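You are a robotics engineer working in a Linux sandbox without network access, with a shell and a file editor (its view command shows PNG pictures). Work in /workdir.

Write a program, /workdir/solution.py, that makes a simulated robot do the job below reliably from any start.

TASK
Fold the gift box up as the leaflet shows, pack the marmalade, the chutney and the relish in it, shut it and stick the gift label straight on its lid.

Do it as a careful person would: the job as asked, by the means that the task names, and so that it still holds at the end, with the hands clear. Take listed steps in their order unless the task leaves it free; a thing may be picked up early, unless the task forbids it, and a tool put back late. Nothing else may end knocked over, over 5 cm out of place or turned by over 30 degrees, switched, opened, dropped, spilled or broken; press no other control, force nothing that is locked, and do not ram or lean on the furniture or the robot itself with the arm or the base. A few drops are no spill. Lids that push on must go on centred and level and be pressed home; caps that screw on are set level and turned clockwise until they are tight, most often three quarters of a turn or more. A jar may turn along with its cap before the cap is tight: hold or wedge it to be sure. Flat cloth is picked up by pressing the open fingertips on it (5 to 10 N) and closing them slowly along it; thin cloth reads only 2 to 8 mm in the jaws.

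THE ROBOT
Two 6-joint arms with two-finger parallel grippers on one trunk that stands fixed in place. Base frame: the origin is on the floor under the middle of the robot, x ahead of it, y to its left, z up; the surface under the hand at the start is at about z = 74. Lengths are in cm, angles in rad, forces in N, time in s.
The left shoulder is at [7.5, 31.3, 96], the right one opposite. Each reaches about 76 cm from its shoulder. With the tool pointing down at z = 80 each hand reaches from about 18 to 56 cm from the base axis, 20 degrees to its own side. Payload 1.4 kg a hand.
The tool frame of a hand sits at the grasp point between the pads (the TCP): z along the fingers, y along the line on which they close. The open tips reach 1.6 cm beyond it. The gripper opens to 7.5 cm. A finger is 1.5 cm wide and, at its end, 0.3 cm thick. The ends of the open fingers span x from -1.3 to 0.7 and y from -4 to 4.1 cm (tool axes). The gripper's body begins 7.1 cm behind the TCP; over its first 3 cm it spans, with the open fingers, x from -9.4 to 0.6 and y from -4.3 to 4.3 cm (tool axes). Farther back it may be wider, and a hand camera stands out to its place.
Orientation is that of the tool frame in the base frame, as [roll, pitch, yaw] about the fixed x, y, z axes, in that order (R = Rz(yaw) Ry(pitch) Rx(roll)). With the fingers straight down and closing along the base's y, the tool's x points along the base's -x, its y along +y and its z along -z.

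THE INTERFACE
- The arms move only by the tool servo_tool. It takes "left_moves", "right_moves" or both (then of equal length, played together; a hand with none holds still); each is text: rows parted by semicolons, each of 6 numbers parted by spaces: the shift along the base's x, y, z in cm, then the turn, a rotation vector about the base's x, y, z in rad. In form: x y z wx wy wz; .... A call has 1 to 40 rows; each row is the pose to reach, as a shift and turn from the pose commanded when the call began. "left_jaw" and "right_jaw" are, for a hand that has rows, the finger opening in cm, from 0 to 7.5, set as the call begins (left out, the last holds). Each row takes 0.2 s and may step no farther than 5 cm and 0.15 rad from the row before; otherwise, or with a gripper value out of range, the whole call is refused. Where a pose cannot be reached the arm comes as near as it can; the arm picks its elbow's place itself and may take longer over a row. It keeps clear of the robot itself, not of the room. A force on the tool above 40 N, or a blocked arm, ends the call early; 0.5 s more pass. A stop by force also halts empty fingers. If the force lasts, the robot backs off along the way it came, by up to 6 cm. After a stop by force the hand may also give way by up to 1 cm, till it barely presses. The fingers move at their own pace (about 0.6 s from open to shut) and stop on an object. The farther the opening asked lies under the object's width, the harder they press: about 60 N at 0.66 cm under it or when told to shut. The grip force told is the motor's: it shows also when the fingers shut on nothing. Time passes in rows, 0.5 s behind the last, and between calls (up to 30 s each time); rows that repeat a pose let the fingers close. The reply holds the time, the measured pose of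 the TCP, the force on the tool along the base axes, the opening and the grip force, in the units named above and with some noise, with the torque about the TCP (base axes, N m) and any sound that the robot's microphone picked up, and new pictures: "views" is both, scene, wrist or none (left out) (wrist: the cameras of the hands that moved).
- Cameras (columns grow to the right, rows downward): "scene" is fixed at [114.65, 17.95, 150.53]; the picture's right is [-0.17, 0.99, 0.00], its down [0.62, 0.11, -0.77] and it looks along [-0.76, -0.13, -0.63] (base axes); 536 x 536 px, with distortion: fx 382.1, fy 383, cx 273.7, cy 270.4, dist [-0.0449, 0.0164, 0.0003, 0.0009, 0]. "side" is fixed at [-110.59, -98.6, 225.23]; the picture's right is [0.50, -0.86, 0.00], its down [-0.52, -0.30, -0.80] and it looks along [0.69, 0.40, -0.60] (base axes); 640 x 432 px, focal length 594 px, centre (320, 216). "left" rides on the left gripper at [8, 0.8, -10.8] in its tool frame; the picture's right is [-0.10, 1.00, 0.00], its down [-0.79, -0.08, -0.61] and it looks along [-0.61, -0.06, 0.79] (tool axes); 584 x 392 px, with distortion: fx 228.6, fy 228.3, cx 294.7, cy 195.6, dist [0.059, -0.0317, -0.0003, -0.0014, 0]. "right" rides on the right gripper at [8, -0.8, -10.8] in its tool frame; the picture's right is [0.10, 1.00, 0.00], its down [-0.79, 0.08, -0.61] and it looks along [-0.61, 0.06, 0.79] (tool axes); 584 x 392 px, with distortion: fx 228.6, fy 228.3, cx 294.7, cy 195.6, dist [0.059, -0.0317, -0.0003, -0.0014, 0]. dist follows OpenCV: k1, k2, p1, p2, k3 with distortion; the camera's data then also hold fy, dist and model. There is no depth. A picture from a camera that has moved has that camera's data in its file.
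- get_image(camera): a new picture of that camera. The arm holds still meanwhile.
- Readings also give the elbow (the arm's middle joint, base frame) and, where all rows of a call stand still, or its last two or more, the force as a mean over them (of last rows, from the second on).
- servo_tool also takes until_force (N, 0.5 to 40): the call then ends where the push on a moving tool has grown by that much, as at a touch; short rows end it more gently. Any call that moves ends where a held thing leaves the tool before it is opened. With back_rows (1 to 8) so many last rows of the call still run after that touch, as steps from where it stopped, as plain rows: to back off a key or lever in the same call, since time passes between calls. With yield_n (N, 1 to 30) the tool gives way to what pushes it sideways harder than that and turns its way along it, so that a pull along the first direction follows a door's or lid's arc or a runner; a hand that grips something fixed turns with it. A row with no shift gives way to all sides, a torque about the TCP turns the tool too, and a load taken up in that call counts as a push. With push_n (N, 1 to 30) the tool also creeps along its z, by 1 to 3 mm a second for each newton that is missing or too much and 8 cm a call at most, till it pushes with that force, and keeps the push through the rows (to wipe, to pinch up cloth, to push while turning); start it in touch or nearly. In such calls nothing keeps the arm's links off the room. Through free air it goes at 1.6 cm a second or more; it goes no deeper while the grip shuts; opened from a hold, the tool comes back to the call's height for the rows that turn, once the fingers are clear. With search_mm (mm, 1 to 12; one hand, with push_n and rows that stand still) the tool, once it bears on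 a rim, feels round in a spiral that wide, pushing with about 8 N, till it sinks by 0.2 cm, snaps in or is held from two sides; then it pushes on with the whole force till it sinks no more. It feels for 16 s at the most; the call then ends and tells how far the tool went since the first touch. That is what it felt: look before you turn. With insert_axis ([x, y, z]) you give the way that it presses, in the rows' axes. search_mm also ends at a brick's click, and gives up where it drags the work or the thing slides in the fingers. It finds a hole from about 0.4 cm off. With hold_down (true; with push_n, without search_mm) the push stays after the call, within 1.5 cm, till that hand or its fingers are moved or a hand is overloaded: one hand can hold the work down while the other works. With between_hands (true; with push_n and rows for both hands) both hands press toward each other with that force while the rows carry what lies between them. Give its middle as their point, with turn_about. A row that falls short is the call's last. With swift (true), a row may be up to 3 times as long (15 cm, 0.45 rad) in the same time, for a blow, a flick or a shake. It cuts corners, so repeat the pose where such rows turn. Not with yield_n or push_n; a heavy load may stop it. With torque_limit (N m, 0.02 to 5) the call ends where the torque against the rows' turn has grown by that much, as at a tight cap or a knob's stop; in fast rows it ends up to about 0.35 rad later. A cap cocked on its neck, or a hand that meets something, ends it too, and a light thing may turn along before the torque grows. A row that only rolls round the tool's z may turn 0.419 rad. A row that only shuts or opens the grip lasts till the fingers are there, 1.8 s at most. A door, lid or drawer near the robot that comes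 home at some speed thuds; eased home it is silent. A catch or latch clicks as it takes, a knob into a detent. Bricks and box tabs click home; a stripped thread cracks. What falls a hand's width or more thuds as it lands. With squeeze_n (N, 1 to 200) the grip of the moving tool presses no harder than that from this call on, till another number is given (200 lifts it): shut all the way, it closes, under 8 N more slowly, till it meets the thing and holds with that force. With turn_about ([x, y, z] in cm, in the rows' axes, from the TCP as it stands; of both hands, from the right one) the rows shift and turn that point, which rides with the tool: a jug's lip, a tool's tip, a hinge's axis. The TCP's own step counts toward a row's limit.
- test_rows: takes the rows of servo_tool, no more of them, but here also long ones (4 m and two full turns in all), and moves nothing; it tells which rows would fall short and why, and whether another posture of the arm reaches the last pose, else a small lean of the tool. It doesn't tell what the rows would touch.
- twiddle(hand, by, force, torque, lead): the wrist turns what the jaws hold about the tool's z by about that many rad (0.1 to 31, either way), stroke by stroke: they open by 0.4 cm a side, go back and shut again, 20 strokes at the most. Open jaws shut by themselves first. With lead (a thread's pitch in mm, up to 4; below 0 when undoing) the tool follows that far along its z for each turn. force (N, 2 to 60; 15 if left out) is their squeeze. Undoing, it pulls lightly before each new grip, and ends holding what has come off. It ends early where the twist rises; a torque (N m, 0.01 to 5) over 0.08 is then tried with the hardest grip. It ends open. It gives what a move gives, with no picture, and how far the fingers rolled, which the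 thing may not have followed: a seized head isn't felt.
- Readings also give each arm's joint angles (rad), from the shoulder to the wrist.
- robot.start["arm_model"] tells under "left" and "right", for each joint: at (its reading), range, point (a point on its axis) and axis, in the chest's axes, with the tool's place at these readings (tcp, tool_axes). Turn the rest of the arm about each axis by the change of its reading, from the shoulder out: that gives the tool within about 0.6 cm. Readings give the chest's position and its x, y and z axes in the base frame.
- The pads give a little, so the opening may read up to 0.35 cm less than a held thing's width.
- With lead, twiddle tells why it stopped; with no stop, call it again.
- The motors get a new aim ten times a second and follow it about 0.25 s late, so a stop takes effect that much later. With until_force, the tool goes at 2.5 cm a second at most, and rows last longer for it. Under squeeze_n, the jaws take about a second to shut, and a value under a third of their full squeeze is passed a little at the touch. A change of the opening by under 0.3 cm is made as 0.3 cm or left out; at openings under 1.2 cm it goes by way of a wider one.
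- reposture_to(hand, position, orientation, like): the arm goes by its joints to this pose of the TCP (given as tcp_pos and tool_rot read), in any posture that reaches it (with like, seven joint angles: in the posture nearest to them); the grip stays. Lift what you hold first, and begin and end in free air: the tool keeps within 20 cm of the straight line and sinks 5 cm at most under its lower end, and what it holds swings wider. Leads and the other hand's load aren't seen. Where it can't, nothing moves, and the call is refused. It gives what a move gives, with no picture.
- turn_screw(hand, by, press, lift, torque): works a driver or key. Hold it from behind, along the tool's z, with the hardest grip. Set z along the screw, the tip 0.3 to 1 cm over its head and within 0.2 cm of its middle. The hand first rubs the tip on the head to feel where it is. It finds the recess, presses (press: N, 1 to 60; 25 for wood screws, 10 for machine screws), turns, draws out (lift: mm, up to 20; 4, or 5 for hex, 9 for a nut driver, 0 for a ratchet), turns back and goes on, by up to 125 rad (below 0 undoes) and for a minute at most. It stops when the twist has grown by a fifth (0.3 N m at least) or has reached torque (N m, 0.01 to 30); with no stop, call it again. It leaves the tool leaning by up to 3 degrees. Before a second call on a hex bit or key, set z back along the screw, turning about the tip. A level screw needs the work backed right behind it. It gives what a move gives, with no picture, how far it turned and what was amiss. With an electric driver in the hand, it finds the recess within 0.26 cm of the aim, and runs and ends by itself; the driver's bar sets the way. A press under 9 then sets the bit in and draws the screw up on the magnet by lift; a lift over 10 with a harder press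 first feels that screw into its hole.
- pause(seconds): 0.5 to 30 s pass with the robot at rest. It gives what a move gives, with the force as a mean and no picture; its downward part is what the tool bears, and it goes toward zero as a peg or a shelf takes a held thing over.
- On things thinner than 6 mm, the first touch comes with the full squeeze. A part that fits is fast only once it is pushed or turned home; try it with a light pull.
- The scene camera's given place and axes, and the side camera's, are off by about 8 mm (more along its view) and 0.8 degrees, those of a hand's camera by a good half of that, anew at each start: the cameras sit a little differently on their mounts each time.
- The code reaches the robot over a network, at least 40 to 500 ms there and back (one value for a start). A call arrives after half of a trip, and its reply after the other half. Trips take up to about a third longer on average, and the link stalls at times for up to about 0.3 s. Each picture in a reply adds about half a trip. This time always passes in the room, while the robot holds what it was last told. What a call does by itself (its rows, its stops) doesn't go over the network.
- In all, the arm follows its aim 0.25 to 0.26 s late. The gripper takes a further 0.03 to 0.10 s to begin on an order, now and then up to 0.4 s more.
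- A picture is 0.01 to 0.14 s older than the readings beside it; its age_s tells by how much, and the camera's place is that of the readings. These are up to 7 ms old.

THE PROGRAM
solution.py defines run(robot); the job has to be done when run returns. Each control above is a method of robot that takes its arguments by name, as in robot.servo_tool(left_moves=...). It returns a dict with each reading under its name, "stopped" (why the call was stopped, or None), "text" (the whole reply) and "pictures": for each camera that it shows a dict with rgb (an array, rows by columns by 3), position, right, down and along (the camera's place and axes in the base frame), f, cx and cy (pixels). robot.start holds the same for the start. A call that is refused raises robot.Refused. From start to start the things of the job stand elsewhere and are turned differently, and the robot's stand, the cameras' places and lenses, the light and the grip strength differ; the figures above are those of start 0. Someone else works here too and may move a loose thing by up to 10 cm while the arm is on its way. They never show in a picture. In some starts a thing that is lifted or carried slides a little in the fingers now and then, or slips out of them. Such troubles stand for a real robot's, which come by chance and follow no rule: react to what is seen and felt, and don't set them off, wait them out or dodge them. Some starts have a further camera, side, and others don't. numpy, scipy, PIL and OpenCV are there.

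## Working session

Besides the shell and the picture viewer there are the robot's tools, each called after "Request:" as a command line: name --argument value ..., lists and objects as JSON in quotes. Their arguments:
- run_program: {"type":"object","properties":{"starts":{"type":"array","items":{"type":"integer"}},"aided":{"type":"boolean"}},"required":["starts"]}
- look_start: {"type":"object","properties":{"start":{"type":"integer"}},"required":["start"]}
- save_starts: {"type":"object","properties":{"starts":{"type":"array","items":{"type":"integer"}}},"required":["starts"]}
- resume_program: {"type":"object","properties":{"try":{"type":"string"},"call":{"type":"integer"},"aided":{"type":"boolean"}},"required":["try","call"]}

Start 0 reads:
time_s: 0.0
left_tcp_pos: [31.05, 54.26, 95.47]
left_tool_rot: [3.131, 0.005, -3.127]
left_wrist_force: [-1.0, -1.0, 0.4]
left_ft_torque: [0.02, 0.02, 0.02]
left_finger_gap: 7.49
left_finger_force: 0.0
left_joint angles: [-0.689, 0.417, 0.0, 1.419, 1.295, 1.576, -0.674]
left_elbow: [15.81, 38.1, 120.1]
right_tcp_pos: [25.03, -10.25, 100.88]
right_tool_rot: [3.133, -0.009, -3.126]
right_wrist_force: [0.2, 0.0, -0.5]
right_ft_torque: [0.01, 0.0, 0.03]
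right_finger_gap: 7.49
right_finger_force: 0.0
right_joint angles: [0.695, 0.138, 0.0, 1.564, 1.44, 1.559, 0.679]
right_elbow: [10.28, -26.4, 122.1]
chest position: [0.03, 0.0, 95.99]
chest axes: [[1.0, -0.0004, 0.0], [0.0004, 1.0, 0.0], [0.0, 0.0, 1.0]]
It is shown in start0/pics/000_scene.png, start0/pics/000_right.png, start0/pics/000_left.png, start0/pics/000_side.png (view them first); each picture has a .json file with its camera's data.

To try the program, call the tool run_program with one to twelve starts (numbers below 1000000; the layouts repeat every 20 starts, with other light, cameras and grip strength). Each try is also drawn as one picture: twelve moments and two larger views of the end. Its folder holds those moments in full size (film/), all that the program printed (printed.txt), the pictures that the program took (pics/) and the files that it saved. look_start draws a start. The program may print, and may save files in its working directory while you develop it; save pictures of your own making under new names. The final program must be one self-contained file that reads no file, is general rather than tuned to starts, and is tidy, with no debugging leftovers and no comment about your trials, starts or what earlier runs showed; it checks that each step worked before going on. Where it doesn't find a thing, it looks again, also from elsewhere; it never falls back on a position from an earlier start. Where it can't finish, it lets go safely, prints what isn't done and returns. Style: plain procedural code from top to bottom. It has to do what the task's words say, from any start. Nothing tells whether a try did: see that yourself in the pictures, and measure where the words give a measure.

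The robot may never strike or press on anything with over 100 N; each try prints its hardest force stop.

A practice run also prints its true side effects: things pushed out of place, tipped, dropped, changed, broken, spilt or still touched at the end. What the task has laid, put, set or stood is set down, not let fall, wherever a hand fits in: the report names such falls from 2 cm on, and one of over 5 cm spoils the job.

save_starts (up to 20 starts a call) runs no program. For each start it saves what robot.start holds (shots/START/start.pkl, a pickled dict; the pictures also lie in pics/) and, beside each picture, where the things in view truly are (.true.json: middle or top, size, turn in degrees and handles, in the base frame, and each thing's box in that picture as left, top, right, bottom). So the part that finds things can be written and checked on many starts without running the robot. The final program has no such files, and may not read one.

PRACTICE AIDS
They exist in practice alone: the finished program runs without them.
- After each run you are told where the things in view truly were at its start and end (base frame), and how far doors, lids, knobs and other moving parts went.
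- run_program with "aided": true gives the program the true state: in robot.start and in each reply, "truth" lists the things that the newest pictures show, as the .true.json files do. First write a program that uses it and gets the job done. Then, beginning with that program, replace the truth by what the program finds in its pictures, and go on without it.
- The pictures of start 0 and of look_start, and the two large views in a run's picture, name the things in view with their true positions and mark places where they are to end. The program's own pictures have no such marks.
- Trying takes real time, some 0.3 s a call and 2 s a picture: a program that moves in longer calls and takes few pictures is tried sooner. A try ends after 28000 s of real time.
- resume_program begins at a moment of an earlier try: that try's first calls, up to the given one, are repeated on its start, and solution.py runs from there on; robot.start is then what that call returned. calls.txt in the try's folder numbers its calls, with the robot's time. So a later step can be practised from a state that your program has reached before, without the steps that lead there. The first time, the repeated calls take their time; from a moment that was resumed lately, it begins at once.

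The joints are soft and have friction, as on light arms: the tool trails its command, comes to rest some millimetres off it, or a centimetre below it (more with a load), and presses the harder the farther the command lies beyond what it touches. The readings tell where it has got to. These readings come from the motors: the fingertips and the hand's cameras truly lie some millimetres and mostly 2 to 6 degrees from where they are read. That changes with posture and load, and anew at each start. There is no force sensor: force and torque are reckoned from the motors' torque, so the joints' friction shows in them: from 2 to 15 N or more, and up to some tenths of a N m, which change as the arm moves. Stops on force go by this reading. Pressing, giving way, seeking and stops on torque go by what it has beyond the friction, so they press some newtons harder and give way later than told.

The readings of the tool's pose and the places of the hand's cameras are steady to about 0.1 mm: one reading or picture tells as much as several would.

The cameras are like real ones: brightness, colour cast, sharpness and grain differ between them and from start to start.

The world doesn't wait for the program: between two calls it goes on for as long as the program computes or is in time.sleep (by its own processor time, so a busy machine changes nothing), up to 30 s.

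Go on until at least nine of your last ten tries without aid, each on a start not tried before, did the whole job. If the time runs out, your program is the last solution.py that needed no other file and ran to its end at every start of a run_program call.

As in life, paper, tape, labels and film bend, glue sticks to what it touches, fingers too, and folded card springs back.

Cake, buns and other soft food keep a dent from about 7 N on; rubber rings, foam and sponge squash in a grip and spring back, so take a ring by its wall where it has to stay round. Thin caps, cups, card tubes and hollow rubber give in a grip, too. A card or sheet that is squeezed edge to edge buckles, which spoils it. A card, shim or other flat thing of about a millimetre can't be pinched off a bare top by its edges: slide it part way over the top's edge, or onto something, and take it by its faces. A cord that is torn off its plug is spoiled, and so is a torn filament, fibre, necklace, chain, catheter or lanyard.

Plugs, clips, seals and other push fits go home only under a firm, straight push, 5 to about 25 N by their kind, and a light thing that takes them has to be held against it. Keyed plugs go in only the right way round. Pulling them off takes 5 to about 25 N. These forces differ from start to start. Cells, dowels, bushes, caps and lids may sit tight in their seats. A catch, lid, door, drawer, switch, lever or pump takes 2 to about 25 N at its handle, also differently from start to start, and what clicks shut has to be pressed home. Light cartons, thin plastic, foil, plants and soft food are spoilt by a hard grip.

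```bash
cd /workdir; ls -laR . | head -50; cat start0/pics/*.json; nproc; free -g; python3 -V; pip list 2>/dev/null
```

```text
.:
total 16
drwxr-xr-x  4 agent agent 4096 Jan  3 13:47 .
drwxr-xr-x 22 root  root  4096 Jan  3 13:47 ..
drwxr-xr-x  2 agent agent 4096 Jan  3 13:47 pics
drwxr-xr-x  3 agent agent 4096 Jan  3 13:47 start0

./pics:
total 8
drwxr-xr-x 2 agent agent 4096 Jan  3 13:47 .
drwxr-xr-x 4 agent agent 4096 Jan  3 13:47 ..

./start0:
total 12
drwxr-xr-x 3 agent agent 4096 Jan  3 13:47 .
drwxr-xr-x 4 agent agent 4096 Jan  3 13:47 ..
drwxr-xr-x 2 agent agent 4096 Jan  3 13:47 pics

./start0/pics:
total 1708
drwxr-xr-x 2 agent agent   4096 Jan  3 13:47 .
drwxr-xr-x 3 agent agent   4096 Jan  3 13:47 ..
-rw-r--r-- 1 agent agent    274 Jan  1  1970 000_left.json
-rw-r--r-- 1 agent agent 344247 Jan  1  1970 000_left.png
-rw-r--r-- 1 agent agent    276 Jan  1  1970 000_right.json
-rw-r--r-- 1 agent agent 360627 Jan  1  1970 000_right.png
-rw-r--r-- 1 agent agent    274 Jan  1  1970 000_scene.json
-rw-r--r-- 1 agent agent 489968 Jan  1  1970 000_scene.png
-rw-r--r-- 1 agent agent    197 Jan  1  1970 000_side.json
-rw-r--r-- 1 agent agent 516572 Jan  1  1970 000_side.png
{"position": [23.13, 54.8, 106.17], "right": [0.0823, 0.9966, 0.0118], "down": [0.785, -0.0721, 0.6154], "along": [0.6141, -0.0414, -0.7881], "f": 228.6, "cx": 294.7, "cy": 195.6, "fy": 228.3, "dist": [0.059, -0.0317, -0.0003, -0.0014, 0], "model": "radial", "age_s": 0.031}{"position": [17.07, -11.41, 111.58], "right": [-0.1133, 0.9935, 0.0103], "down": [0.7909, 0.0838, 0.6061], "along": [0.6014, 0.0767, -0.7954], "f": 228.6, "cx": 294.7, "cy": 195.6, "fy": 228.3, "dist": [0.059, -0.0317, -0.0003, -0.0014, 0], "model": "radial", "age_s": 0.025}{"position": [114.65, 17.95, 150.53], "right": [-0.1685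, 0.9857, 0.0], "down": [0.6239, 0.1067, -0.7742], "along": [-0.7631, -0.1305, -0.633], "f": 382.1, "cx": 273.7, "cy": 270.4, "fy": 383.0, "dist": [-0.0449, 0.0164, 0.0003, 0.0009, 0], "model": "radial", "age_s": 0.031}{"position": [-110.59, -98.6, 225.23], "right": [0.5029, -0.8643, 0.0], "down": [-0.5174, -0.3011, -0.801], "along": [0.6923, 0.4028, -0.5987], "f": 593.5, "cx": 320.0, "cy": 216.0, "age_s": 0.032}2
               total        used        free      shared  buff/cache   available
Mem:               3           0           3           0           0           3
Swap:              0           0           0
Python 3.13.15
```

View /workdir/start0/pics/000_scene.png

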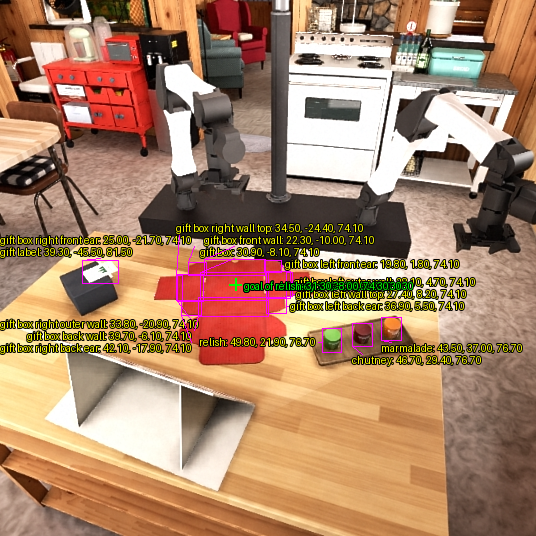

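View /workdir/start0/pics/000_right.png

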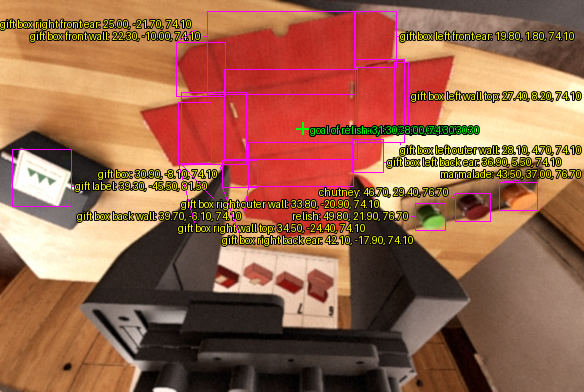

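View /workdir/start0/pics/000_left.png

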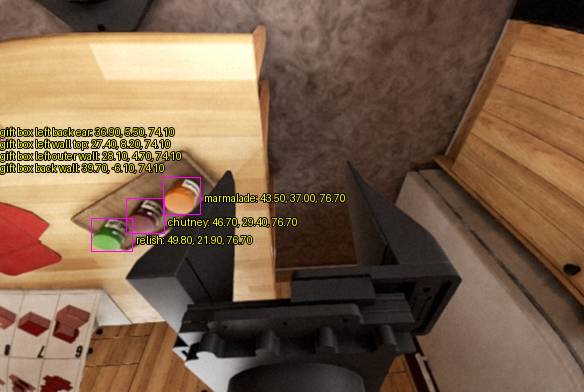

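View /workdir/start0/pics/000_side.png

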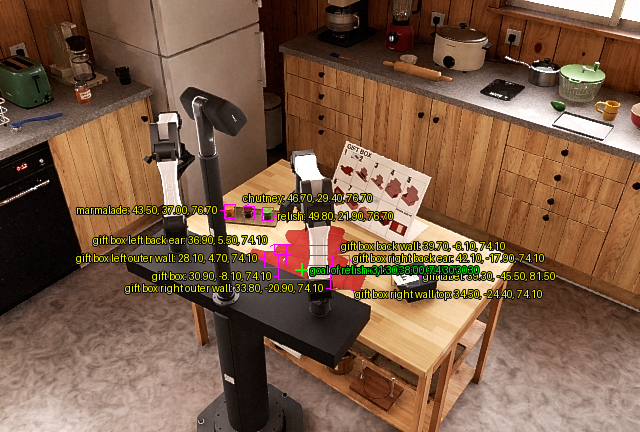

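Request:
save_starts --starts '[0,1,2,3,4,5,6,7,8,9,10,11,12,13,14,15,16,17,18,19]'

```text
shots/0: start.pkl, pics/000_scene.true.json, pics/000_right.true.json, pics/000_left.true.json, pics/000_side.true.json
shots/1: start.pkl, pics/000_scene.true.json, pics/000_right.true.json, pics/000_left.true.json, pics/000_side.true.json
shots/2: start.pkl, pics/000_scene.true.json, pics/000_right.true.json, pics/000_left.true.json, pics/000_side.true.json
shots/3: start.pkl, pics/000_scene.true.json, pics/000_right.true.json, pics/000_left.true.json, pics/000_side.true.json
shots/4: start.pkl, pics/000_scene.true.json, pics/000_right.true.json, pics/000_left.true.json, pics/000_side.true.json
shots/5: start.pkl, pics/000_scene.true.json, pics/000_right.true.json, pics/000_left.true.json, pics/000_side.true.json
shots/6: start.pkl, pics/000_scene.true.json, pics/000_right.true.json, pics/000_left.true.json, pics/000_side.true.json
shots/7: start.pkl, pics/000_scene.true.json, pics/000_right.true.json, pics/000_left.true.json, pics/000_side.true.json
shots/8: start.pkl, pics/000_scene.true.json, pics/000_right.true.json, pics/000_left.true.json, pics/000_side.true.json
shots/9: start.pkl, pics/000_scene.true.json, pics/000_right.true.json, pics/000_left.true.json, pics/000_side.true.json
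shots/10: start.pkl, pics/000_scene.true.json, pics/000_right.true.json, pics/000_left.true.json, pics/000_side.true.json
shots/11: start.pkl, pics/000_scene.true.json, pics/000_right.true.json, pics/000_left.true.json, pics/000_side.true.json
shots/12: start.pkl, pics/000_scene.true.json, pics/000_right.true.json, pics/000_left.true.json, pics/000_side.true.json
shots/13: start.pkl, pics/000_scene.true.json, pics/000_right.true.json, pics/000_left.true.json, pics/000_side.true.json
shots/14: start.pkl, pics/000_scene.true.json, pics/000_right.true.json, pics/000_left.true.json, pics/000_side.true.json
shots/15: start.pkl, pics/000_scene.true.json, pics/000_right.true.json, pics/000_left.true.json, pics/000_side.true.json
shots/16: start.pkl, pics/000_scene.true.json, pics/000_right.true.json, pics/000_left.true.json, pics/000_side.true.json
shots/17: start.pkl, pics/000_scene.true.json, pics/000_right.true.json, pics/000_left.true.json, pics/000_side.true.json
shots/18: start.pkl, pics/000_scene.true.json, pics/000_right.true.json, pics/000_left.true.json, pics/000_side.true.json
shots/19: start.pkl, pics/000_scene.true.json, pics/000_right.true.json, pics/000_left.true.json, pics/000_side.true.json
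```

```bash
cd /workdir; python3 -c "
import numpy, scipy, cv2, PIL; print(numpy.__version__, scipy.__version__, cv2.__version__, PIL.__version__)
import importlib
for m in ['matplotlib','mujoco','torch','sklearn','skimage','numba']:
    try:
        importlib.import_module(m); print(m,'ok')
    except Exception as e: print(m,'no')
"; ls -R shots | head -40
```

```text
2.3.5 1.16.1 4.12.0 12.3.0
matplotlib no
mujoco ok
torch no
sklearn no
skimage no
numba no
shots:
0
1
10
11
12
13
14
15
16
17
18
19
2
3
4
5
6
7
8
9

shots/0:
pics
start.pkl

shots/0/pics:
000_left.json
000_left.png
000_left.true.json
000_right.json
000_right.png
000_right.true.json
000_scene.json
000_scene.png
000_scene.true.json
000_side.json
000_side.png
000_side.true.json
```

```bash
cd /workdir; cat shots/0/pics/000_scene.true.json; echo; python3 -c "
import pickle
s=pickle.load(open('shots/0/start.pkl','rb'))
for k,v in s.items():
    if k=='pictures':
        for c,p in v.items(): print(c,{a:(b.shape if hasattr(b,'shape') else b) for a,b in p.items()})
    else: print(k,repr(v))
"
```

```text
{"time_s": 0.0, "things": [{"name": "gift box", "centre": [30.9, -8.1, 74.1], "size": [19.6, 11.3, 0.3], "yaw": -78.0, "tilt": 0, "foot_top_z": [74.0, 74.3], "box": [200, 272, 268, 300]}, {"name": "marmalade", "centre": [43.5, 37.0, 76.7], "size": [4.4, 4.4, 4.2], "yaw": -167.0, "tilt": 0, "foot_top_z": [74.6, 78.8], "box": [381, 317, 401, 340]}, {"name": "gift box inside", "top": [31.3, -8.0, 74.3], "size": [15.2, 8.6], "yaw": -78.0}, {"name": "chutney", "centre": [46.7, 29.4, 76.7], "size": [4.4, 4.4, 4.2], "yaw": -158.0, "tilt": 0, "foot_top_z": [74.6, 78.8], "box": [352, 323, 372, 346]}, {"name": "relish", "centre": [49.8, 21.9, 76.7], "size": [4.4, 4.4, 4.2], "yaw": -149.0, "tilt": 0, "foot_top_z": [74.6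, 78.8], "box": [322, 328, 341, 352]}, {"name": "gift label", "centre": [39.3, -45.5, 81.5], "size": [6.0, 8.5, 0.0], "yaw": -129.0, "tilt": 0, "foot_top_z": [81.4, 81.6], "box": [82, 260, 118, 283]}, {"name": "gift box front wall", "centre": [22.3, -10.0, 74.1], "moves": "turns", "axis": [-0.21, 0.98, 0.0], "pivot": [25.4, -9.3, 74.1], "now": 0.0, "shut_open": [90.0, 0.0], "box": [204, 259, 265, 275]}, {"name": "gift box right front ear", "centre": [25.0, -21.7, 74.1], "handles": [[25.8, -23.5, 74.1]], "moves": "turns", "axis": [-0.98, -0.21, 0.0], "pivot": [24.2, -19.3, 74.1], "now": -0.0, "shut_open": [90.0, 0.0], "box": [188, 262, 206, 275]}, {"name": "gift box left front ear", "centre": [19.8, 1.8, 74.1], "handles": [[19.8, 3.8, 74.1]], "moves": "turns", "axis": [0.98, 0.21, 0.0], "pivot": [20.1, -0.7, 74.1], "now": -0.0, "shut_open": [90.0, 0.0], "box": [264, 260, 281, 272]}, {"name": "gift box right outer wall", "centre": [33.8, -20.9, 74.1], "moves": "turns", "axis": [-0.98, -0.21, 0.0], "pivot": [33.1, -17.7, 74.1], "now": -0.0, "shut_open": [90.0, 0.0], "box": [177, 274, 203, 301]}, {"name": "gift box left outer wall", "centre": [28.1, 4.7, 74.1], "moves": "turns", "axis": [0.98, 0.21, 0.0], "pivot": [28.8, 1.5, 74.1], "now": -0.0, "shut_open": [90.0, 0.0], "box": [266, 271, 290, 298]}, {"name": "gift box back wall", "centre": [39.7, -6.1, 74.1], "moves": "turns", "axis": [0.21, -0.98, 0.0], "pivot": [36.5, -6.8, 74.1], "now": -0.0, "shut_open": [90.0, 0.0], "box": [198, 297, 268, 316]}, {"name": "gift box right wall top", "centre": [34.5, -24.4, 74.1], "moves": "turns", "axis": [-0.98, -0.21, 0.0], "pivot": [34.5, -24.0, 74.1], "now": 0.0, "shut_open": [90.0, 0.0], "box": [176, 275, 182, 300]}, {"name": "gift box left wall top", "centre": [27.4, 8.2, 74.1], "moves":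 "turns", "axis": [0.98, 0.21, 0.0], "pivot": [27.4, 7.9, 74.1], "now": 0.0, "shut_open": [90.0, 0.0], "box": [286, 272, 292, 296]}, {"name": "gift box right back ear", "centre": [42.1, -17.9, 74.1], "handles": [[42.1, -19.9, 74.1]], "moves": "turns", "axis": [-0.98, -0.21, 0.0], "pivot": [41.8, -15.4, 74.1], "now": 0.0, "shut_open": [90.0, 0.0], "box": [181, 300, 201, 315]}, {"name": "gift box left back ear", "centre": [36.9, 5.5, 74.1], "handles": [[36.1, 7.4, 74.1]], "moves": "turns", "axis": [0.98, 0.21, 0.0], "pivot": [37.7, 3.1, 74.1], "now": 0.0, "shut_open": [90.0, 0.0], "box": [266, 297, 286, 313]}]}
stopped None
text 'time_s: 0.0\nleft_tcp_pos: [31.05, 54.26, 95.47]\nleft_tool_rot: [3.131, 0.005, -3.127]\nleft_wrist_force: [-1.0, -1.0, 0.4]\nleft_ft_torque: [0.02, 0.02, 0.02]\nleft_finger_gap: 7.49\nleft_finger_force: 0.0\nleft_joint angles: [-0.689, 0.417, 0.0, 1.419, 1.295, 1.576, -0.674]\nleft_elbow: [15.81, 38.1, 120.1]\nright_tcp_pos: [25.03, -10.25, 100.88]\nright_tool_rot: [3.133, -0.009, -3.126]\nright_wrist_force: [0.2, 0.0, -0.5]\nright_ft_torque: [0.01, 0.0, 0.03]\nright_finger_gap: 7.49\nright_finger_force: 0.0\nright_joint angles: [0.695, 0.138, 0.0, 1.564, 1.44, 1.559, 0.679]\nright_elbow: [10.28, -26.4, 122.1]\nchest position: [0.03, 0.0, 95.99]\nchest axes: [[1.0, -0.0004, 0.0], [0.0004, 1.0, 0.0], [0.0, 0.0, 1.0]]'
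time_s 0.0
left_tcp_pos [31.05, 54.26, 95.47]
left_tool_rot [3.131, 0.005, -3.127]
left_wrist_force [-1.0, -1.0, 0.4]
left_ft_torque [0.02, 0.02, 0.02]
left_finger_gap 7.49
left_finger_force 0.0
left_joint angles [-0.689, 0.417, 0.0, 1.419, 1.295, 1.576, -0.674]
left_elbow [15.81, 38.1, 120.1]
right_tcp_pos [25.03, -10.25, 100.88]
right_tool_rot [3.133, -0.009, -3.126]
right_wrist_force [0.2, 0.0, -0.5]
right_ft_torque [0.01, 0.0, 0.03]
right_finger_gap 7.49
right_finger_force 0.0
right_joint angles [0.695, 0.138, 0.0, 1.564, 1.44, 1.559, 0.679]
right_elbow [10.28, -26.4, 122.1]
chest position [0.03, 0.0, 95.99]
chest axes [[1.0, -0.0004, 0.0], [0.0004, 1.0, 0.0], [0.0, 0.0, 1.0]]
scene {'position': (3,), 'right': (3,), 'down': (3,), 'along': (3,), 'f': 382.1, 'cx': 273.7, 'cy': 270.4, 'fy': 383.0, 'dist': (5,), 'model': 'radial', 'age_s': 0.031, 'rgb': (536, 536, 3)}
right {'position': (3,), 'right': (3,), 'down': (3,), 'along': (3,), 'f': 228.6, 'cx': 294.7, 'cy': 195.6, 'fy': 228.3, 'dist': (5,), 'model': 'radial', 'age_s': 0.025, 'rgb': (392, 584, 3)}
left {'position': (3,), 'right': (3,), 'down': (3,), 'along': (3,), 'f': 228.6, 'cx': 294.7, 'cy': 195.6, 'fy': 228.3, 'dist': (5,), 'model': 'radial', 'age_s': 0.031, 'rgb': (392, 584, 3)}
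side {'position': (3,), 'right': (3,), 'down': (3,), 'along': (3,), 'f': 593.5, 'cx': 320.0, 'cy': 216.0, 'age_s': 0.032, 'rgb': (432, 640, 3)}
arm_model {'left': {'at': [-0.68906, 0.41696, 0.0, 1.4186, 1.29451, 1.57586, -0.67422], 'range': [[-2.58309, 3.01942], [-1.53589, 2.05949], [0.0, 0.0], [0.03491, 3.05433], [-1.53589, 1.53589], [0.03491, 3.10669], [-2.05949, 2.05949]], 'point': [[6.0, 30.0, -4.09], [7.55, 31.27, 0.0], [7.55, 31.27, 0.0], [15.8, 38.07, 24.14], [35.26, 54.1, 23.52], [38.37, 56.67, 16.16], [35.34, 54.2, 12.59]], 'axis': [[0.0, 0.0, -1.0], [-0.6359, 0.7718, 0.0], [0.0, 0.0, 0.0], [-0.6359, 0.7718, 0.0], [-0.6359, 0.7718, 0.0], [0.7718, 0.6358, 0.0115], [-0.0057, -0.0113, 0.9999]], 'slides': [False, False, False, False, False, False, False], 'tcp': [31.02, 54.28, -0.54], 'tool_axes': [[-0.9999, -0.0148, -0.0058], [-0.0149, 0.9998, 0.0112], [0.0057, 0.0113, -0.9999]]}, 'right': {'at': [0.69534, 0.1384, 0.0, 1.56416, 1.43955, 1.55823, 0.67946], 'range': [[-2.58309, 3.01942], [-1.53589, 2.05949], [0.0, 0.0], [0.03491, 3.05433], [-1.53589, 1.53589], [0.03491, 3.10669], [-2.05949, 2.05949]], 'point': [[6.0, -30.0, -4.09], [7.53, -28.72, 0.0], [7.53, -28.72, 0.0], [10.33, -26.39, 26.15], [29.58, -10.32, 28.88], [32.62, -7.8, 21.48], [29.55, -10.29, 17.95]], 'axis': [[0.0, 0.0, 1.0], [-0.6406, 0.7679, 0.0], [0.0, 0.0, 0.0], [-0.6406, 0.7679, 0.0], [-0.6406, 0.7679, 0.0], [-0.7679, -0.6406, 0.0004], [-0.0084, 0.0094, -0.9999]], 'slides': [False, False, False, False, False, False, False], 'tcp': [25.04, -10.24, 4.89], 'tool_axes': [[-0.9998, -0.0158, 0.0082], [-0.0157, 0.9998, 0.0095], [-0.0084, 0.0094, -0.9999]]}}
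```

```bash
cd /workdir; mkdir -p v; python3 -c "
from PIL import Image
ims=[Image.open(f'shots/{i}/pics/000_scene.png') for i in range(20)]
print([i.size for i in ims])
for k in range(2):
  W=Image.new('RGB',(5*400,2*400))
  for j in range(10):
    W.paste(ims[k*10+j].resize((400,400)),((j%5)*400,(j//5)*400))
  W.save(f'v/scenes{k}.png')
"
```

```text
[(536, 536), (536, 536), (536, 536), (536, 536), (536, 536), (536, 536), (536, 536), (536, 536), (536, 536), (536, 536), (536, 536), (536, 536), (536, 536), (536, 536), (536, 536), (536, 536), (536, 536), (536, 536), (536, 536), (536, 536)]
```

View /workdir/v/scenes0.png

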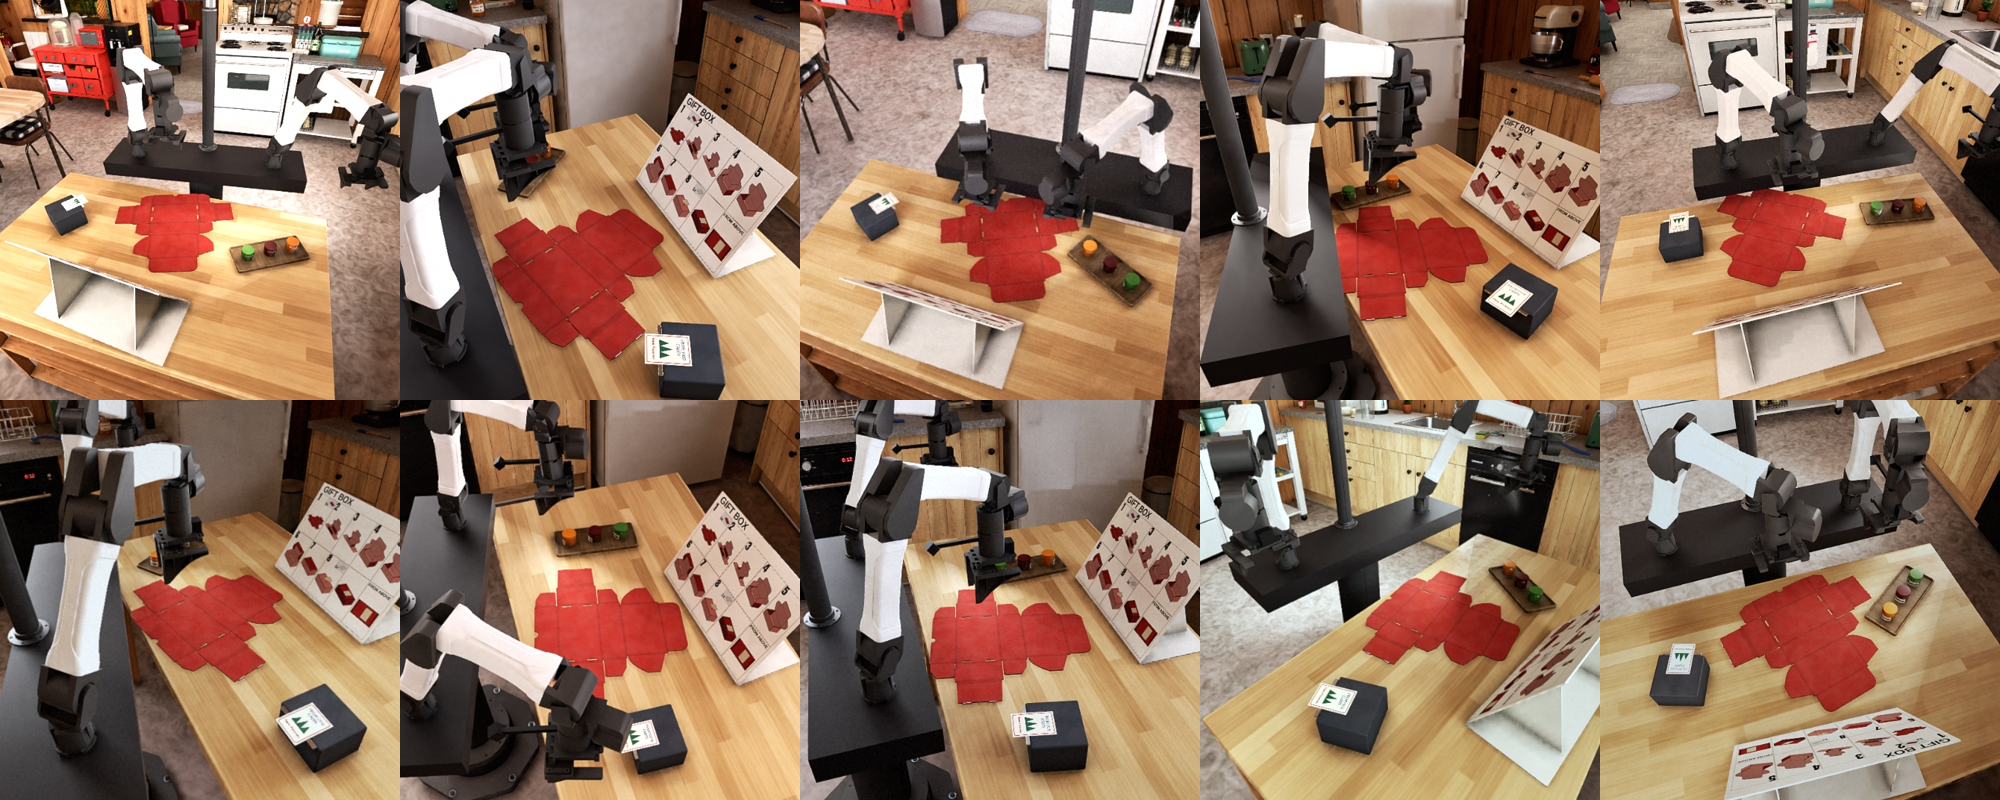

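View /workdir/v/scenes1.png

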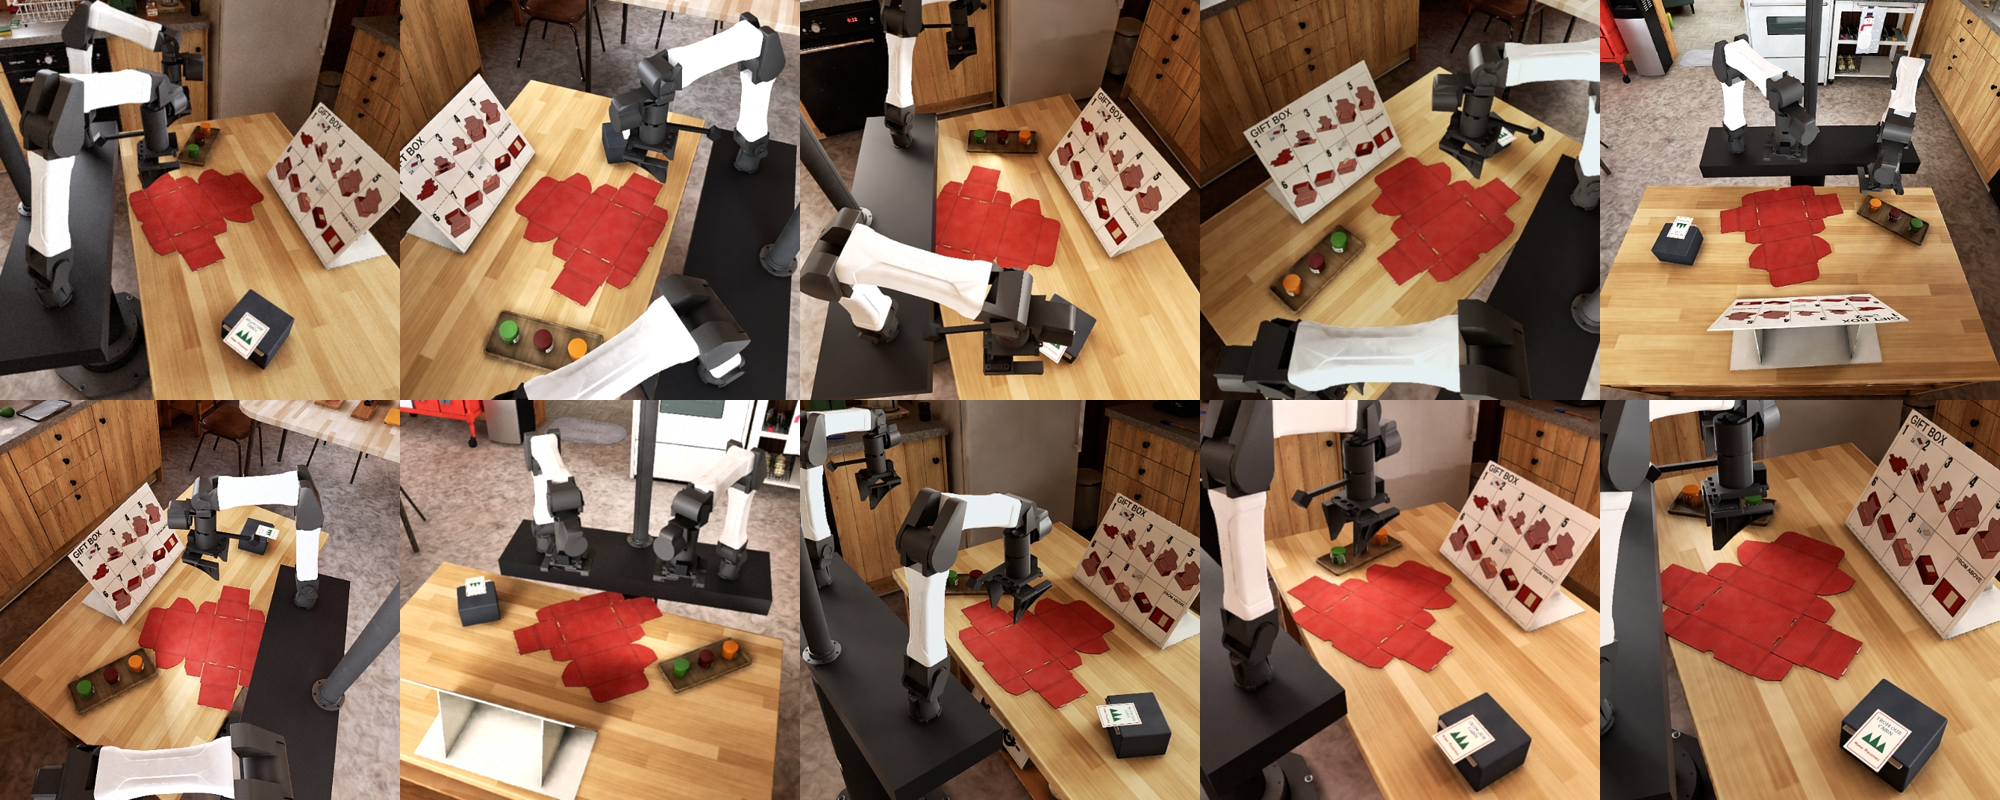

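```bash
cd /workdir; python3 -c "
import json,glob,pickle
for i in range(20):
    T={}
    for f in glob.glob(f'shots/{i}/pics/*.true.json'):
        for t in json.load(open(f))['things']: T[t['name']]=t
    s=pickle.load(open(f'shots/{i}/start.pkl','rb'))
    print(i, 'L',s['left_tcp_pos'],'R',s['right_tcp_pos'], 'cam',s['scene']['position'], len(T))
    for n in ['gift box','gift box inside','marmalade','chutney','relish','gift label']:
        t=T.get(n)
        if t: print('   ',n,t.get('centre',t.get('top')),t['size'],t['yaw'])
    if i==0: print(list(T))
"
```

```text
Traceback (most recent call last):
  File "<string>", line 8, in <module>
    print(i, 'L',s['left_tcp_pos'],'R',s['right_tcp_pos'], 'cam',s['scene']['position'], len(T))
                                                                 ~^^^^^^^^^
KeyError: 'scene'
```

```bash
cd /workdir; python3 -c "
import json,glob,pickle
import numpy as np
names=set()
for i in range(20):
    T={}
    for f in glob.glob(f'shots/{i}/pics/*.true.json'):
        for t in json.load(open(f))['things']: T[t['name']]=t
    s=pickle.load(open(f'shots/{i}/start.pkl','rb'))
    P=s['pictures']
    print(i, 'L',s['left_tcp_pos'],'R',s['right_tcp_pos'], 'cam',P['scene']['position'], list(P), len(T), P['left']['f'], P['left']['rgb'].shape)
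    names|=set(T)
    print('   ', ' | '.join(f\"{n[:8]} {T[n].get('centre',T[n].get('top'))} {T[n]['yaw']}\" for n in ['gift box','marmalade','chutney','relish','gift label'] if n in T), [T[n]['size'] for n in ['gift box','relish','gift label'] if n in T])
print(names)
"
```

```text
0 L [31.05, 54.26, 95.47] R [25.03, -10.25, 100.88] cam [114.65  17.95 150.53] ['scene', 'right', 'left', 'side'] 16 228.6 (392, 584, 3)
    gift box [30.9, -8.1, 74.1] -78.0 | marmalad [43.5, 37.0, 76.7] -167.0 | chutney [46.7, 29.4, 76.7] -158.0 | relish [49.8, 21.9, 76.7] -149.0 | gift lab [39.3, -45.5, 81.5] -129.0 [[19.6, 11.3, 0.3], [4.4, 4.4, 4.2], [6.0, 8.5, 0.0]]
1 L [30.99, 12.1, 95.46] R [25.43, -9.1, 101.03] cam [ 15.33 -72.51 149.51] ['scene', 'right', 'left', 'side'] 16 228.6 (392, 584, 3)
    gift box [32.5, -15.8, 74.1] -75.0 | marmalad [46.8, 33.6, 76.7] 122.0 | chutney [40.6, 28.2, 76.7] 131.0 | relish [34.5, 22.8, 76.7] 140.0 | gift lab [42.4, -45.7, 81.5] -121.0 [[19.6, 11.3, 0.3], [4.4, 4.4, 4.2], [6.0, 8.5, 0.0]]
2 L [32.62, 8.3, 95.43] R [34.94, -17.47, 95.45] cam [110.99  16.28 185.47] ['scene', 'right', 'left', 'side'] 16 228.6 (392, 584, 3)
    gift box [25.9, -12.7, 74.1] -66.0 | marmalad [29.7, 15.3, 76.7] -39.0 | chutney [33.9, 22.4, 76.7] -30.0 | relish [38.0, 29.5, 76.7] -21.0 | gift lab [35.0, -54.4, 81.5] -122.0 [[19.6, 11.3, 0.3], [4.4, 4.4, 4.2], [6.0, 8.5, 0.0]]
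3 L [35.71, 16.57, 95.44] R [25.33, -9.33, 100.16] cam [ 16.01 -84.87 136.36] ['scene', 'right', 'left', 'side'] 16 228.6 (392, 584, 3)
    gift box [27.3, -7.9, 74.1] -98.0 | marmalad [38.8, 25.6, 76.7] 95.0 | chutney [30.8, 23.6, 76.7] 104.0 | relish [22.8, 21.6, 76.7] 113.0 | gift lab [49.4, -38.7, 81.5] -60.0 [[19.6, 11.3, 0.3], [4.4, 4.4, 4.2], [6.0, 8.5, 0.0]]
4 L [34.18, 50.18, 95.63] R [30.42, -13.37, 95.4] cam [103.47 -30.67 157.01] ['scene', 'right', 'left', 'side'] 16 228.6 (392, 584, 3)
    gift box [25.8, -15.2, 74.1] -122.0 | marmalad [36.7, 34.5, 76.7] 163.0 | chutney [35.5, 26.3, 76.7] 172.0 | relish [34.3, 18.2, 76.7] -179.0 | gift lab [27.1, -49.3, 81.5] -91.0 [[19.6, 11.3, 0.3], [4.4, 4.4, 4.2], [6.0, 8.5, 0.0]]
5 L [19.7, 62.01, 95.36] R [26.81, 2.91, 95.51] cam [ 19.   -71.65 140.17] ['scene', 'right', 'left', 'side'] 16 228.6 (392, 584, 3)
    gift box [33.8, 8.0, 74.1] -66.0 | marmalad [29.2, 40.1, 76.7] -57.0 | chutney [35.3, 45.5, 76.7] -48.0 | relish [41.5, 51.0, 76.7] -39.0 | gift lab [45.9, -34.0, 81.5] -78.0 [[19.6, 11.3, 0.3], [4.4, 4.4, 4.2], [6.0, 8.5, 0.0]]
6 L [32.87, 22.42, 99.39] R [35.54, -47.8, 95.36] cam [ 43.01 -85.07 187.28] ['scene', 'right', 'left', 'side'] 16 228.6 (392, 584, 3)
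    gift box [41.3, -3.1, 74.1] -89.0 | marmalad [39.5, 31.5, 76.7] -92.0 | chutney [47.7, 32.5, 76.7] -83.0 | relish [55.8, 33.5, 76.7] -74.0 | gift lab [53.3, -37.6, 81.5] -80.0 [[19.6, 11.3, 0.3], [4.4, 4.4, 4.2], [6.0, 8.5, 0.0]]
7 L [31.43, 53.45, 95.51] R [30.4, -13.41, 95.46] cam [   8.52 -109.8   159.82] ['scene', 'right', 'left', 'side'] 16 228.6 (392, 584, 3)
    gift box [32.6, -5.0, 74.1] -103.0 | marmalad [63.6, 24.0, 76.7] 83.0 | chutney [55.4, 23.7, 76.7] 92.0 | relish [47.2, 23.3, 76.7] 101.0 | gift lab [34.1, -43.8, 81.5] -104.0 [[19.6, 11.3, 0.3], [4.4, 4.4, 4.2], [6.0, 8.5, 0.0]]
8 L [31.61, 53.19, 95.68] R [26.72, -45.42, 101.4] cam [ 97.58 -67.71 140.76] ['scene', 'right', 'left', 'side'] 13 228.6 (392, 584, 3)
    gift box [41.0, -6.3, 74.1] -76.0 | marmalad [48.7, 29.9, 76.7] -128.0 | chutney [55.9, 26.0, 76.7] -119.0 | relish [63.1, 22.1, 76.7] -110.0 | gift lab [54.8, -47.5, 81.5] -60.0 [[19.6, 11.3, 0.3], [4.4, 4.4, 4.2], [6.0, 8.5, 0.0]]
9 L [30.25, 25.82, 101.56] R [26.79, -1.72, 95.54] cam [ 90.87 -18.23 167.14] ['scene', 'right', 'left', 'side'] 16 228.6 (392, 584, 3)
    gift box [35.3, 2.1, 74.1] -79.0 | marmalad [43.5, 27.5, 76.7] 24.0 | chutney [39.0, 34.4, 76.7] 33.0 | relish [34.5, 41.2, 76.7] 42.0 | gift lab [41.8, -32.0, 81.5] -110.0 [[19.6, 11.3, 0.3], [4.4, 4.4, 4.2], [6.0, 8.5, 0.0]]
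10 L [32.34, 22.84, 95.37] R [26.77, -3.0, 95.49] cam [ 32.07 -74.48 150.96] ['scene', 'right', 'left', 'side'] 16 228.6 (392, 584, 3)
    gift box [34.4, 3.9, 74.1] -72.0 | marmalad [50.6, 46.6, 76.7] 146.0 | chutney [47.1, 39.2, 76.7] 155.0 | relish [43.6, 31.7, 76.7] 164.0 | gift lab [45.6, -42.9, 81.5] -49.0 [[19.6, 11.3, 0.3], [4.4, 4.4, 4.2], [6.0, 8.5, 0.0]]
11 L [28.08, 56.67, 95.45] R [25.9, -7.51, 99.63] cam [ 20.14  61.45 168.44] ['scene', 'right', 'left', 'side'] 16 228.6 (392, 584, 3)
    gift box [37.4, -3.3, 74.1] -101.0 | marmalad [34.5, 32.2, 76.7] -95.0 | chutney [42.7, 32.8, 76.7] -86.0 | relish [50.8, 33.3, 76.7] -77.0 | gift lab [40.7, -38.0, 81.5] -62.0 [[19.6, 11.3, 0.3], [4.4, 4.4, 4.2], [6.0, 8.5, 0.0]]
12 L [22.82, 60.61, 95.45] R [30.59, -37.98, 97.27] cam [ 32.01 -54.32 166.08] ['scene', 'right', 'left', 'side'] 16 228.6 (392, 584, 3)
    gift box [24.7, 4.0, 74.1] -110.0 | marmalad [47.4, 36.8, 76.7] 74.0 | chutney [39.3, 37.9, 76.7] 83.0 | relish [31.2, 38.9, 76.7] 92.0 | gift lab [45.4, -35.0, 81.5] -40.0 [[19.6, 11.3, 0.3], [4.4, 4.4, 4.2], [6.0, 8.5, 0.0]]
13 L [27.33, 44.83, 97.82] R [30.44, -13.69, 101.44] cam [ 14.11  47.2  166.92] ['scene', 'right', 'left', 'side'] 16 228.6 (392, 584, 3)
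    gift box [34.3, -11.3, 74.1] -110.0 | marmalad [59.9, 27.4, 76.7] 163.0 | chutney [58.7, 19.2, 76.7] 172.0 | relish [57.6, 11.1, 76.7] -179.0 | gift lab [36.0, -45.7, 81.5] -113.0 [[19.6, 11.3, 0.3], [4.4, 4.4, 4.2], [6.0, 8.5, 0.0]]
14 L [35.12, 18.18, 95.36] R [25.82, -8.68, 100.99] cam [ 93.98  -8.49 161.23] ['scene', 'right', 'left', 'side'] 16 228.6 (392, 584, 3)
    gift box [30.4, -12.1, 74.1] -81.0 | marmalad [30.3, 23.7, 76.7] -45.0 | chutney [35.1, 30.3, 76.7] -36.0 | relish [40.0, 37.0, 76.7] -27.0 | gift lab [41.0, -46.2, 81.5] -101.0 [[19.6, 11.3, 0.3], [4.4, 4.4, 4.2], [6.0, 8.5, 0.0]]
15 L [29.56, 40.43, 97.71] R [32.84, -22.01, 100.19] cam [ 17.99  43.14 172.43] ['scene', 'right', 'left', 'side'] 16 228.6 (392, 584, 3)
    gift box [27.1, -14.3, 74.1] -84.0 | marmalad [51.4, 4.2, 76.7] -50.0 | chutney [56.8, 10.4, 76.7] -41.0 | relish [62.2, 16.6, 76.7] -32.0 | gift lab [24.3, -63.2, 81.5] -93.0 [[19.6, 11.3, 0.3], [4.4, 4.4, 4.2], [6.0, 8.5, 0.0]]
16 L [29.61, 15.9, 100.13] R [30.38, -13.35, 99.83] cam [125.16  15.31 181.03] ['scene', 'right', 'left', 'side'] 16 228.6 (392, 584, 3)
    gift box [26.5, -10.5, 74.1] -57.0 | marmalad [30.4, 32.7, 76.7] -153.0 | chutney [35.3, 26.1, 76.7] -144.0 | relish [40.2, 19.5, 76.7] -135.0 | gift lab [25.3, -48.1, 81.5] -62.0 [[19.6, 11.3, 0.3], [4.4, 4.4, 4.2], [6.0, 8.5, 0.0]]
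17 L [28.52, 42.66, 100.08] R [32.33, -22.84, 95.36] cam [-23.65 -96.4  164.82] ['scene', 'right', 'left', 'side'] 16 228.6 (392, 584, 3)
    gift box [42.2, -15.8, 74.1] -94.0 | marmalad [56.8, 11.1, 76.7] 46.0 | chutney [50.1, 15.8, 76.7] 55.0 | relish [43.5, 20.6, 76.7] 64.0 | gift lab [40.4, -52.9, 81.5] -121.0 [[19.6, 11.3, 0.3], [4.4, 4.4, 4.2], [6.0, 8.5, 0.0]]
18 L [29.93, 39.68, 94.98] R [32.37, -22.86, 99.93] cam [ -9.54 -86.24 143.21] ['scene', 'right', 'left', 'side'] 16 228.6 (392, 584, 3)
    gift box [38.9, -18.4, 74.1] -80.0 | marmalad [65.2, 6.9, 76.7] 83.0 | chutney [57.1, 6.6, 76.7] 92.0 | relish [48.9, 6.3, 76.7] 101.0 | gift lab [26.8, -61.5, 81.5] -101.0 [[19.6, 11.3, 0.3], [4.4, 4.4, 4.2], [6.0, 8.5, 0.0]]
19 L [29.7, 26.16, 97.54] R [27.04, -1.47, 95.4] cam [ 24.66 -77.76 147.71] ['scene', 'right', 'left', 'side'] 16 228.6 (392, 584, 3)
    gift box [31.7, -2.9, 74.1] -44.0 | marmalad [25.0, 40.2, 76.7] -125.0 | chutney [32.3, 36.6, 76.7] -116.0 | relish [39.7, 32.9, 76.7] -107.0 | gift lab [45.3, -39.9, 81.5] -55.0 [[19.6, 11.3, 0.3], [4.4, 4.4, 4.2], [6.0, 8.5, 0.0]]
{'gift box right inner wall', 'gift box inside', 'gift box', 'gift box tuck flap', 'gift box left front ear', 'gift box right wall top', 'gift box right back ear', 'gift box left wall top', 'gift box left inner wall', 'gift box left lid wing', 'gift box right lid wing', 'gift box back wall', 'label feeder', 'gift box left outer wall', 'relish', 'gift box right outer wall', 'gift label', 'gift box front wall', 'jar tray', 'gift box lid', 'gift box right front ear', 'chutney', 'gift box left back ear', 'marmalade'}
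```

```bash
cd /workdir; cat > geom_dump.py <<'E'
import json,glob,pickle
import numpy as np
acc={}
for i in range(20):
    T={}
    for f in glob.glob(f'shots/{i}/pics/*.true.json'):
        for t in json.load(open(f))['things']: T[t['name']]=t
    b=T['gift box']; c=np.array(b['centre']); 
    ax=np.array(T['gift box front wall']['axis'])
    l=np.array(T['gift box left outer wall']['pivot']);r=np.array(T['gift box right outer wall']['pivot'])
    ey=(l-r)/np.linalg.norm(l-r); ex=np.cross(ey,[0,0,1]); R=np.array([ex,ey,[0,0,1]])
    for n,t in T.items():
        for k in ['centre','pivot','top']:
            if k in t and n.startswith('gift box'): acc.setdefault((n,k),[]).append(R@(np.array(t[k])-c))
        if 'handles' in t: acc.setdefault((n,'handle'),[]).append(R@(np.array(t['handles'][0])-c))
    for n in ['label feeder','jar tray','gift box lid','gift box tuck flap','gift box left lid wing','gift box left inner wall']:
        if n in T and i<8: print(i,T[n])
    print(i,[k for k in T if k in ('label feeder','jar tray')], T['gift label'])
for k,v in sorted(acc.items()): print(k,len(v),np.round(np.mean(v,0),2),np.round(np.std(v,0),2))
E
python3 geom_dump.py
```

```text
0 [] {'name': 'gift label', 'centre': [39.3, -45.5, 81.5], 'size': [6.0, 8.5, 0.0], 'yaw': -129.0, 'tilt': 0, 'foot_top_z': [81.4, 81.6]}Traceback (most recent call last):
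  File "/workdir/geom_dump.py", line 10, in <module>
    l=np.array(T['gift box left outer wall']['pivot']);r=np.array(T['gift box right outer wall']['pivot'])
                                                                  ~^^^^^^^^^^^^^^^^^^^^^^^^^^^^^
KeyError: 'gift box right outer wall'
```

```bash
cd /workdir; python3 -c "
from PIL import Image
im=Image.open('shots/19/pics/000_scene.png'); im.resize((1608,1608),Image.LANCZOS).save('v/a.png')
"
```

```text
(no output)
```

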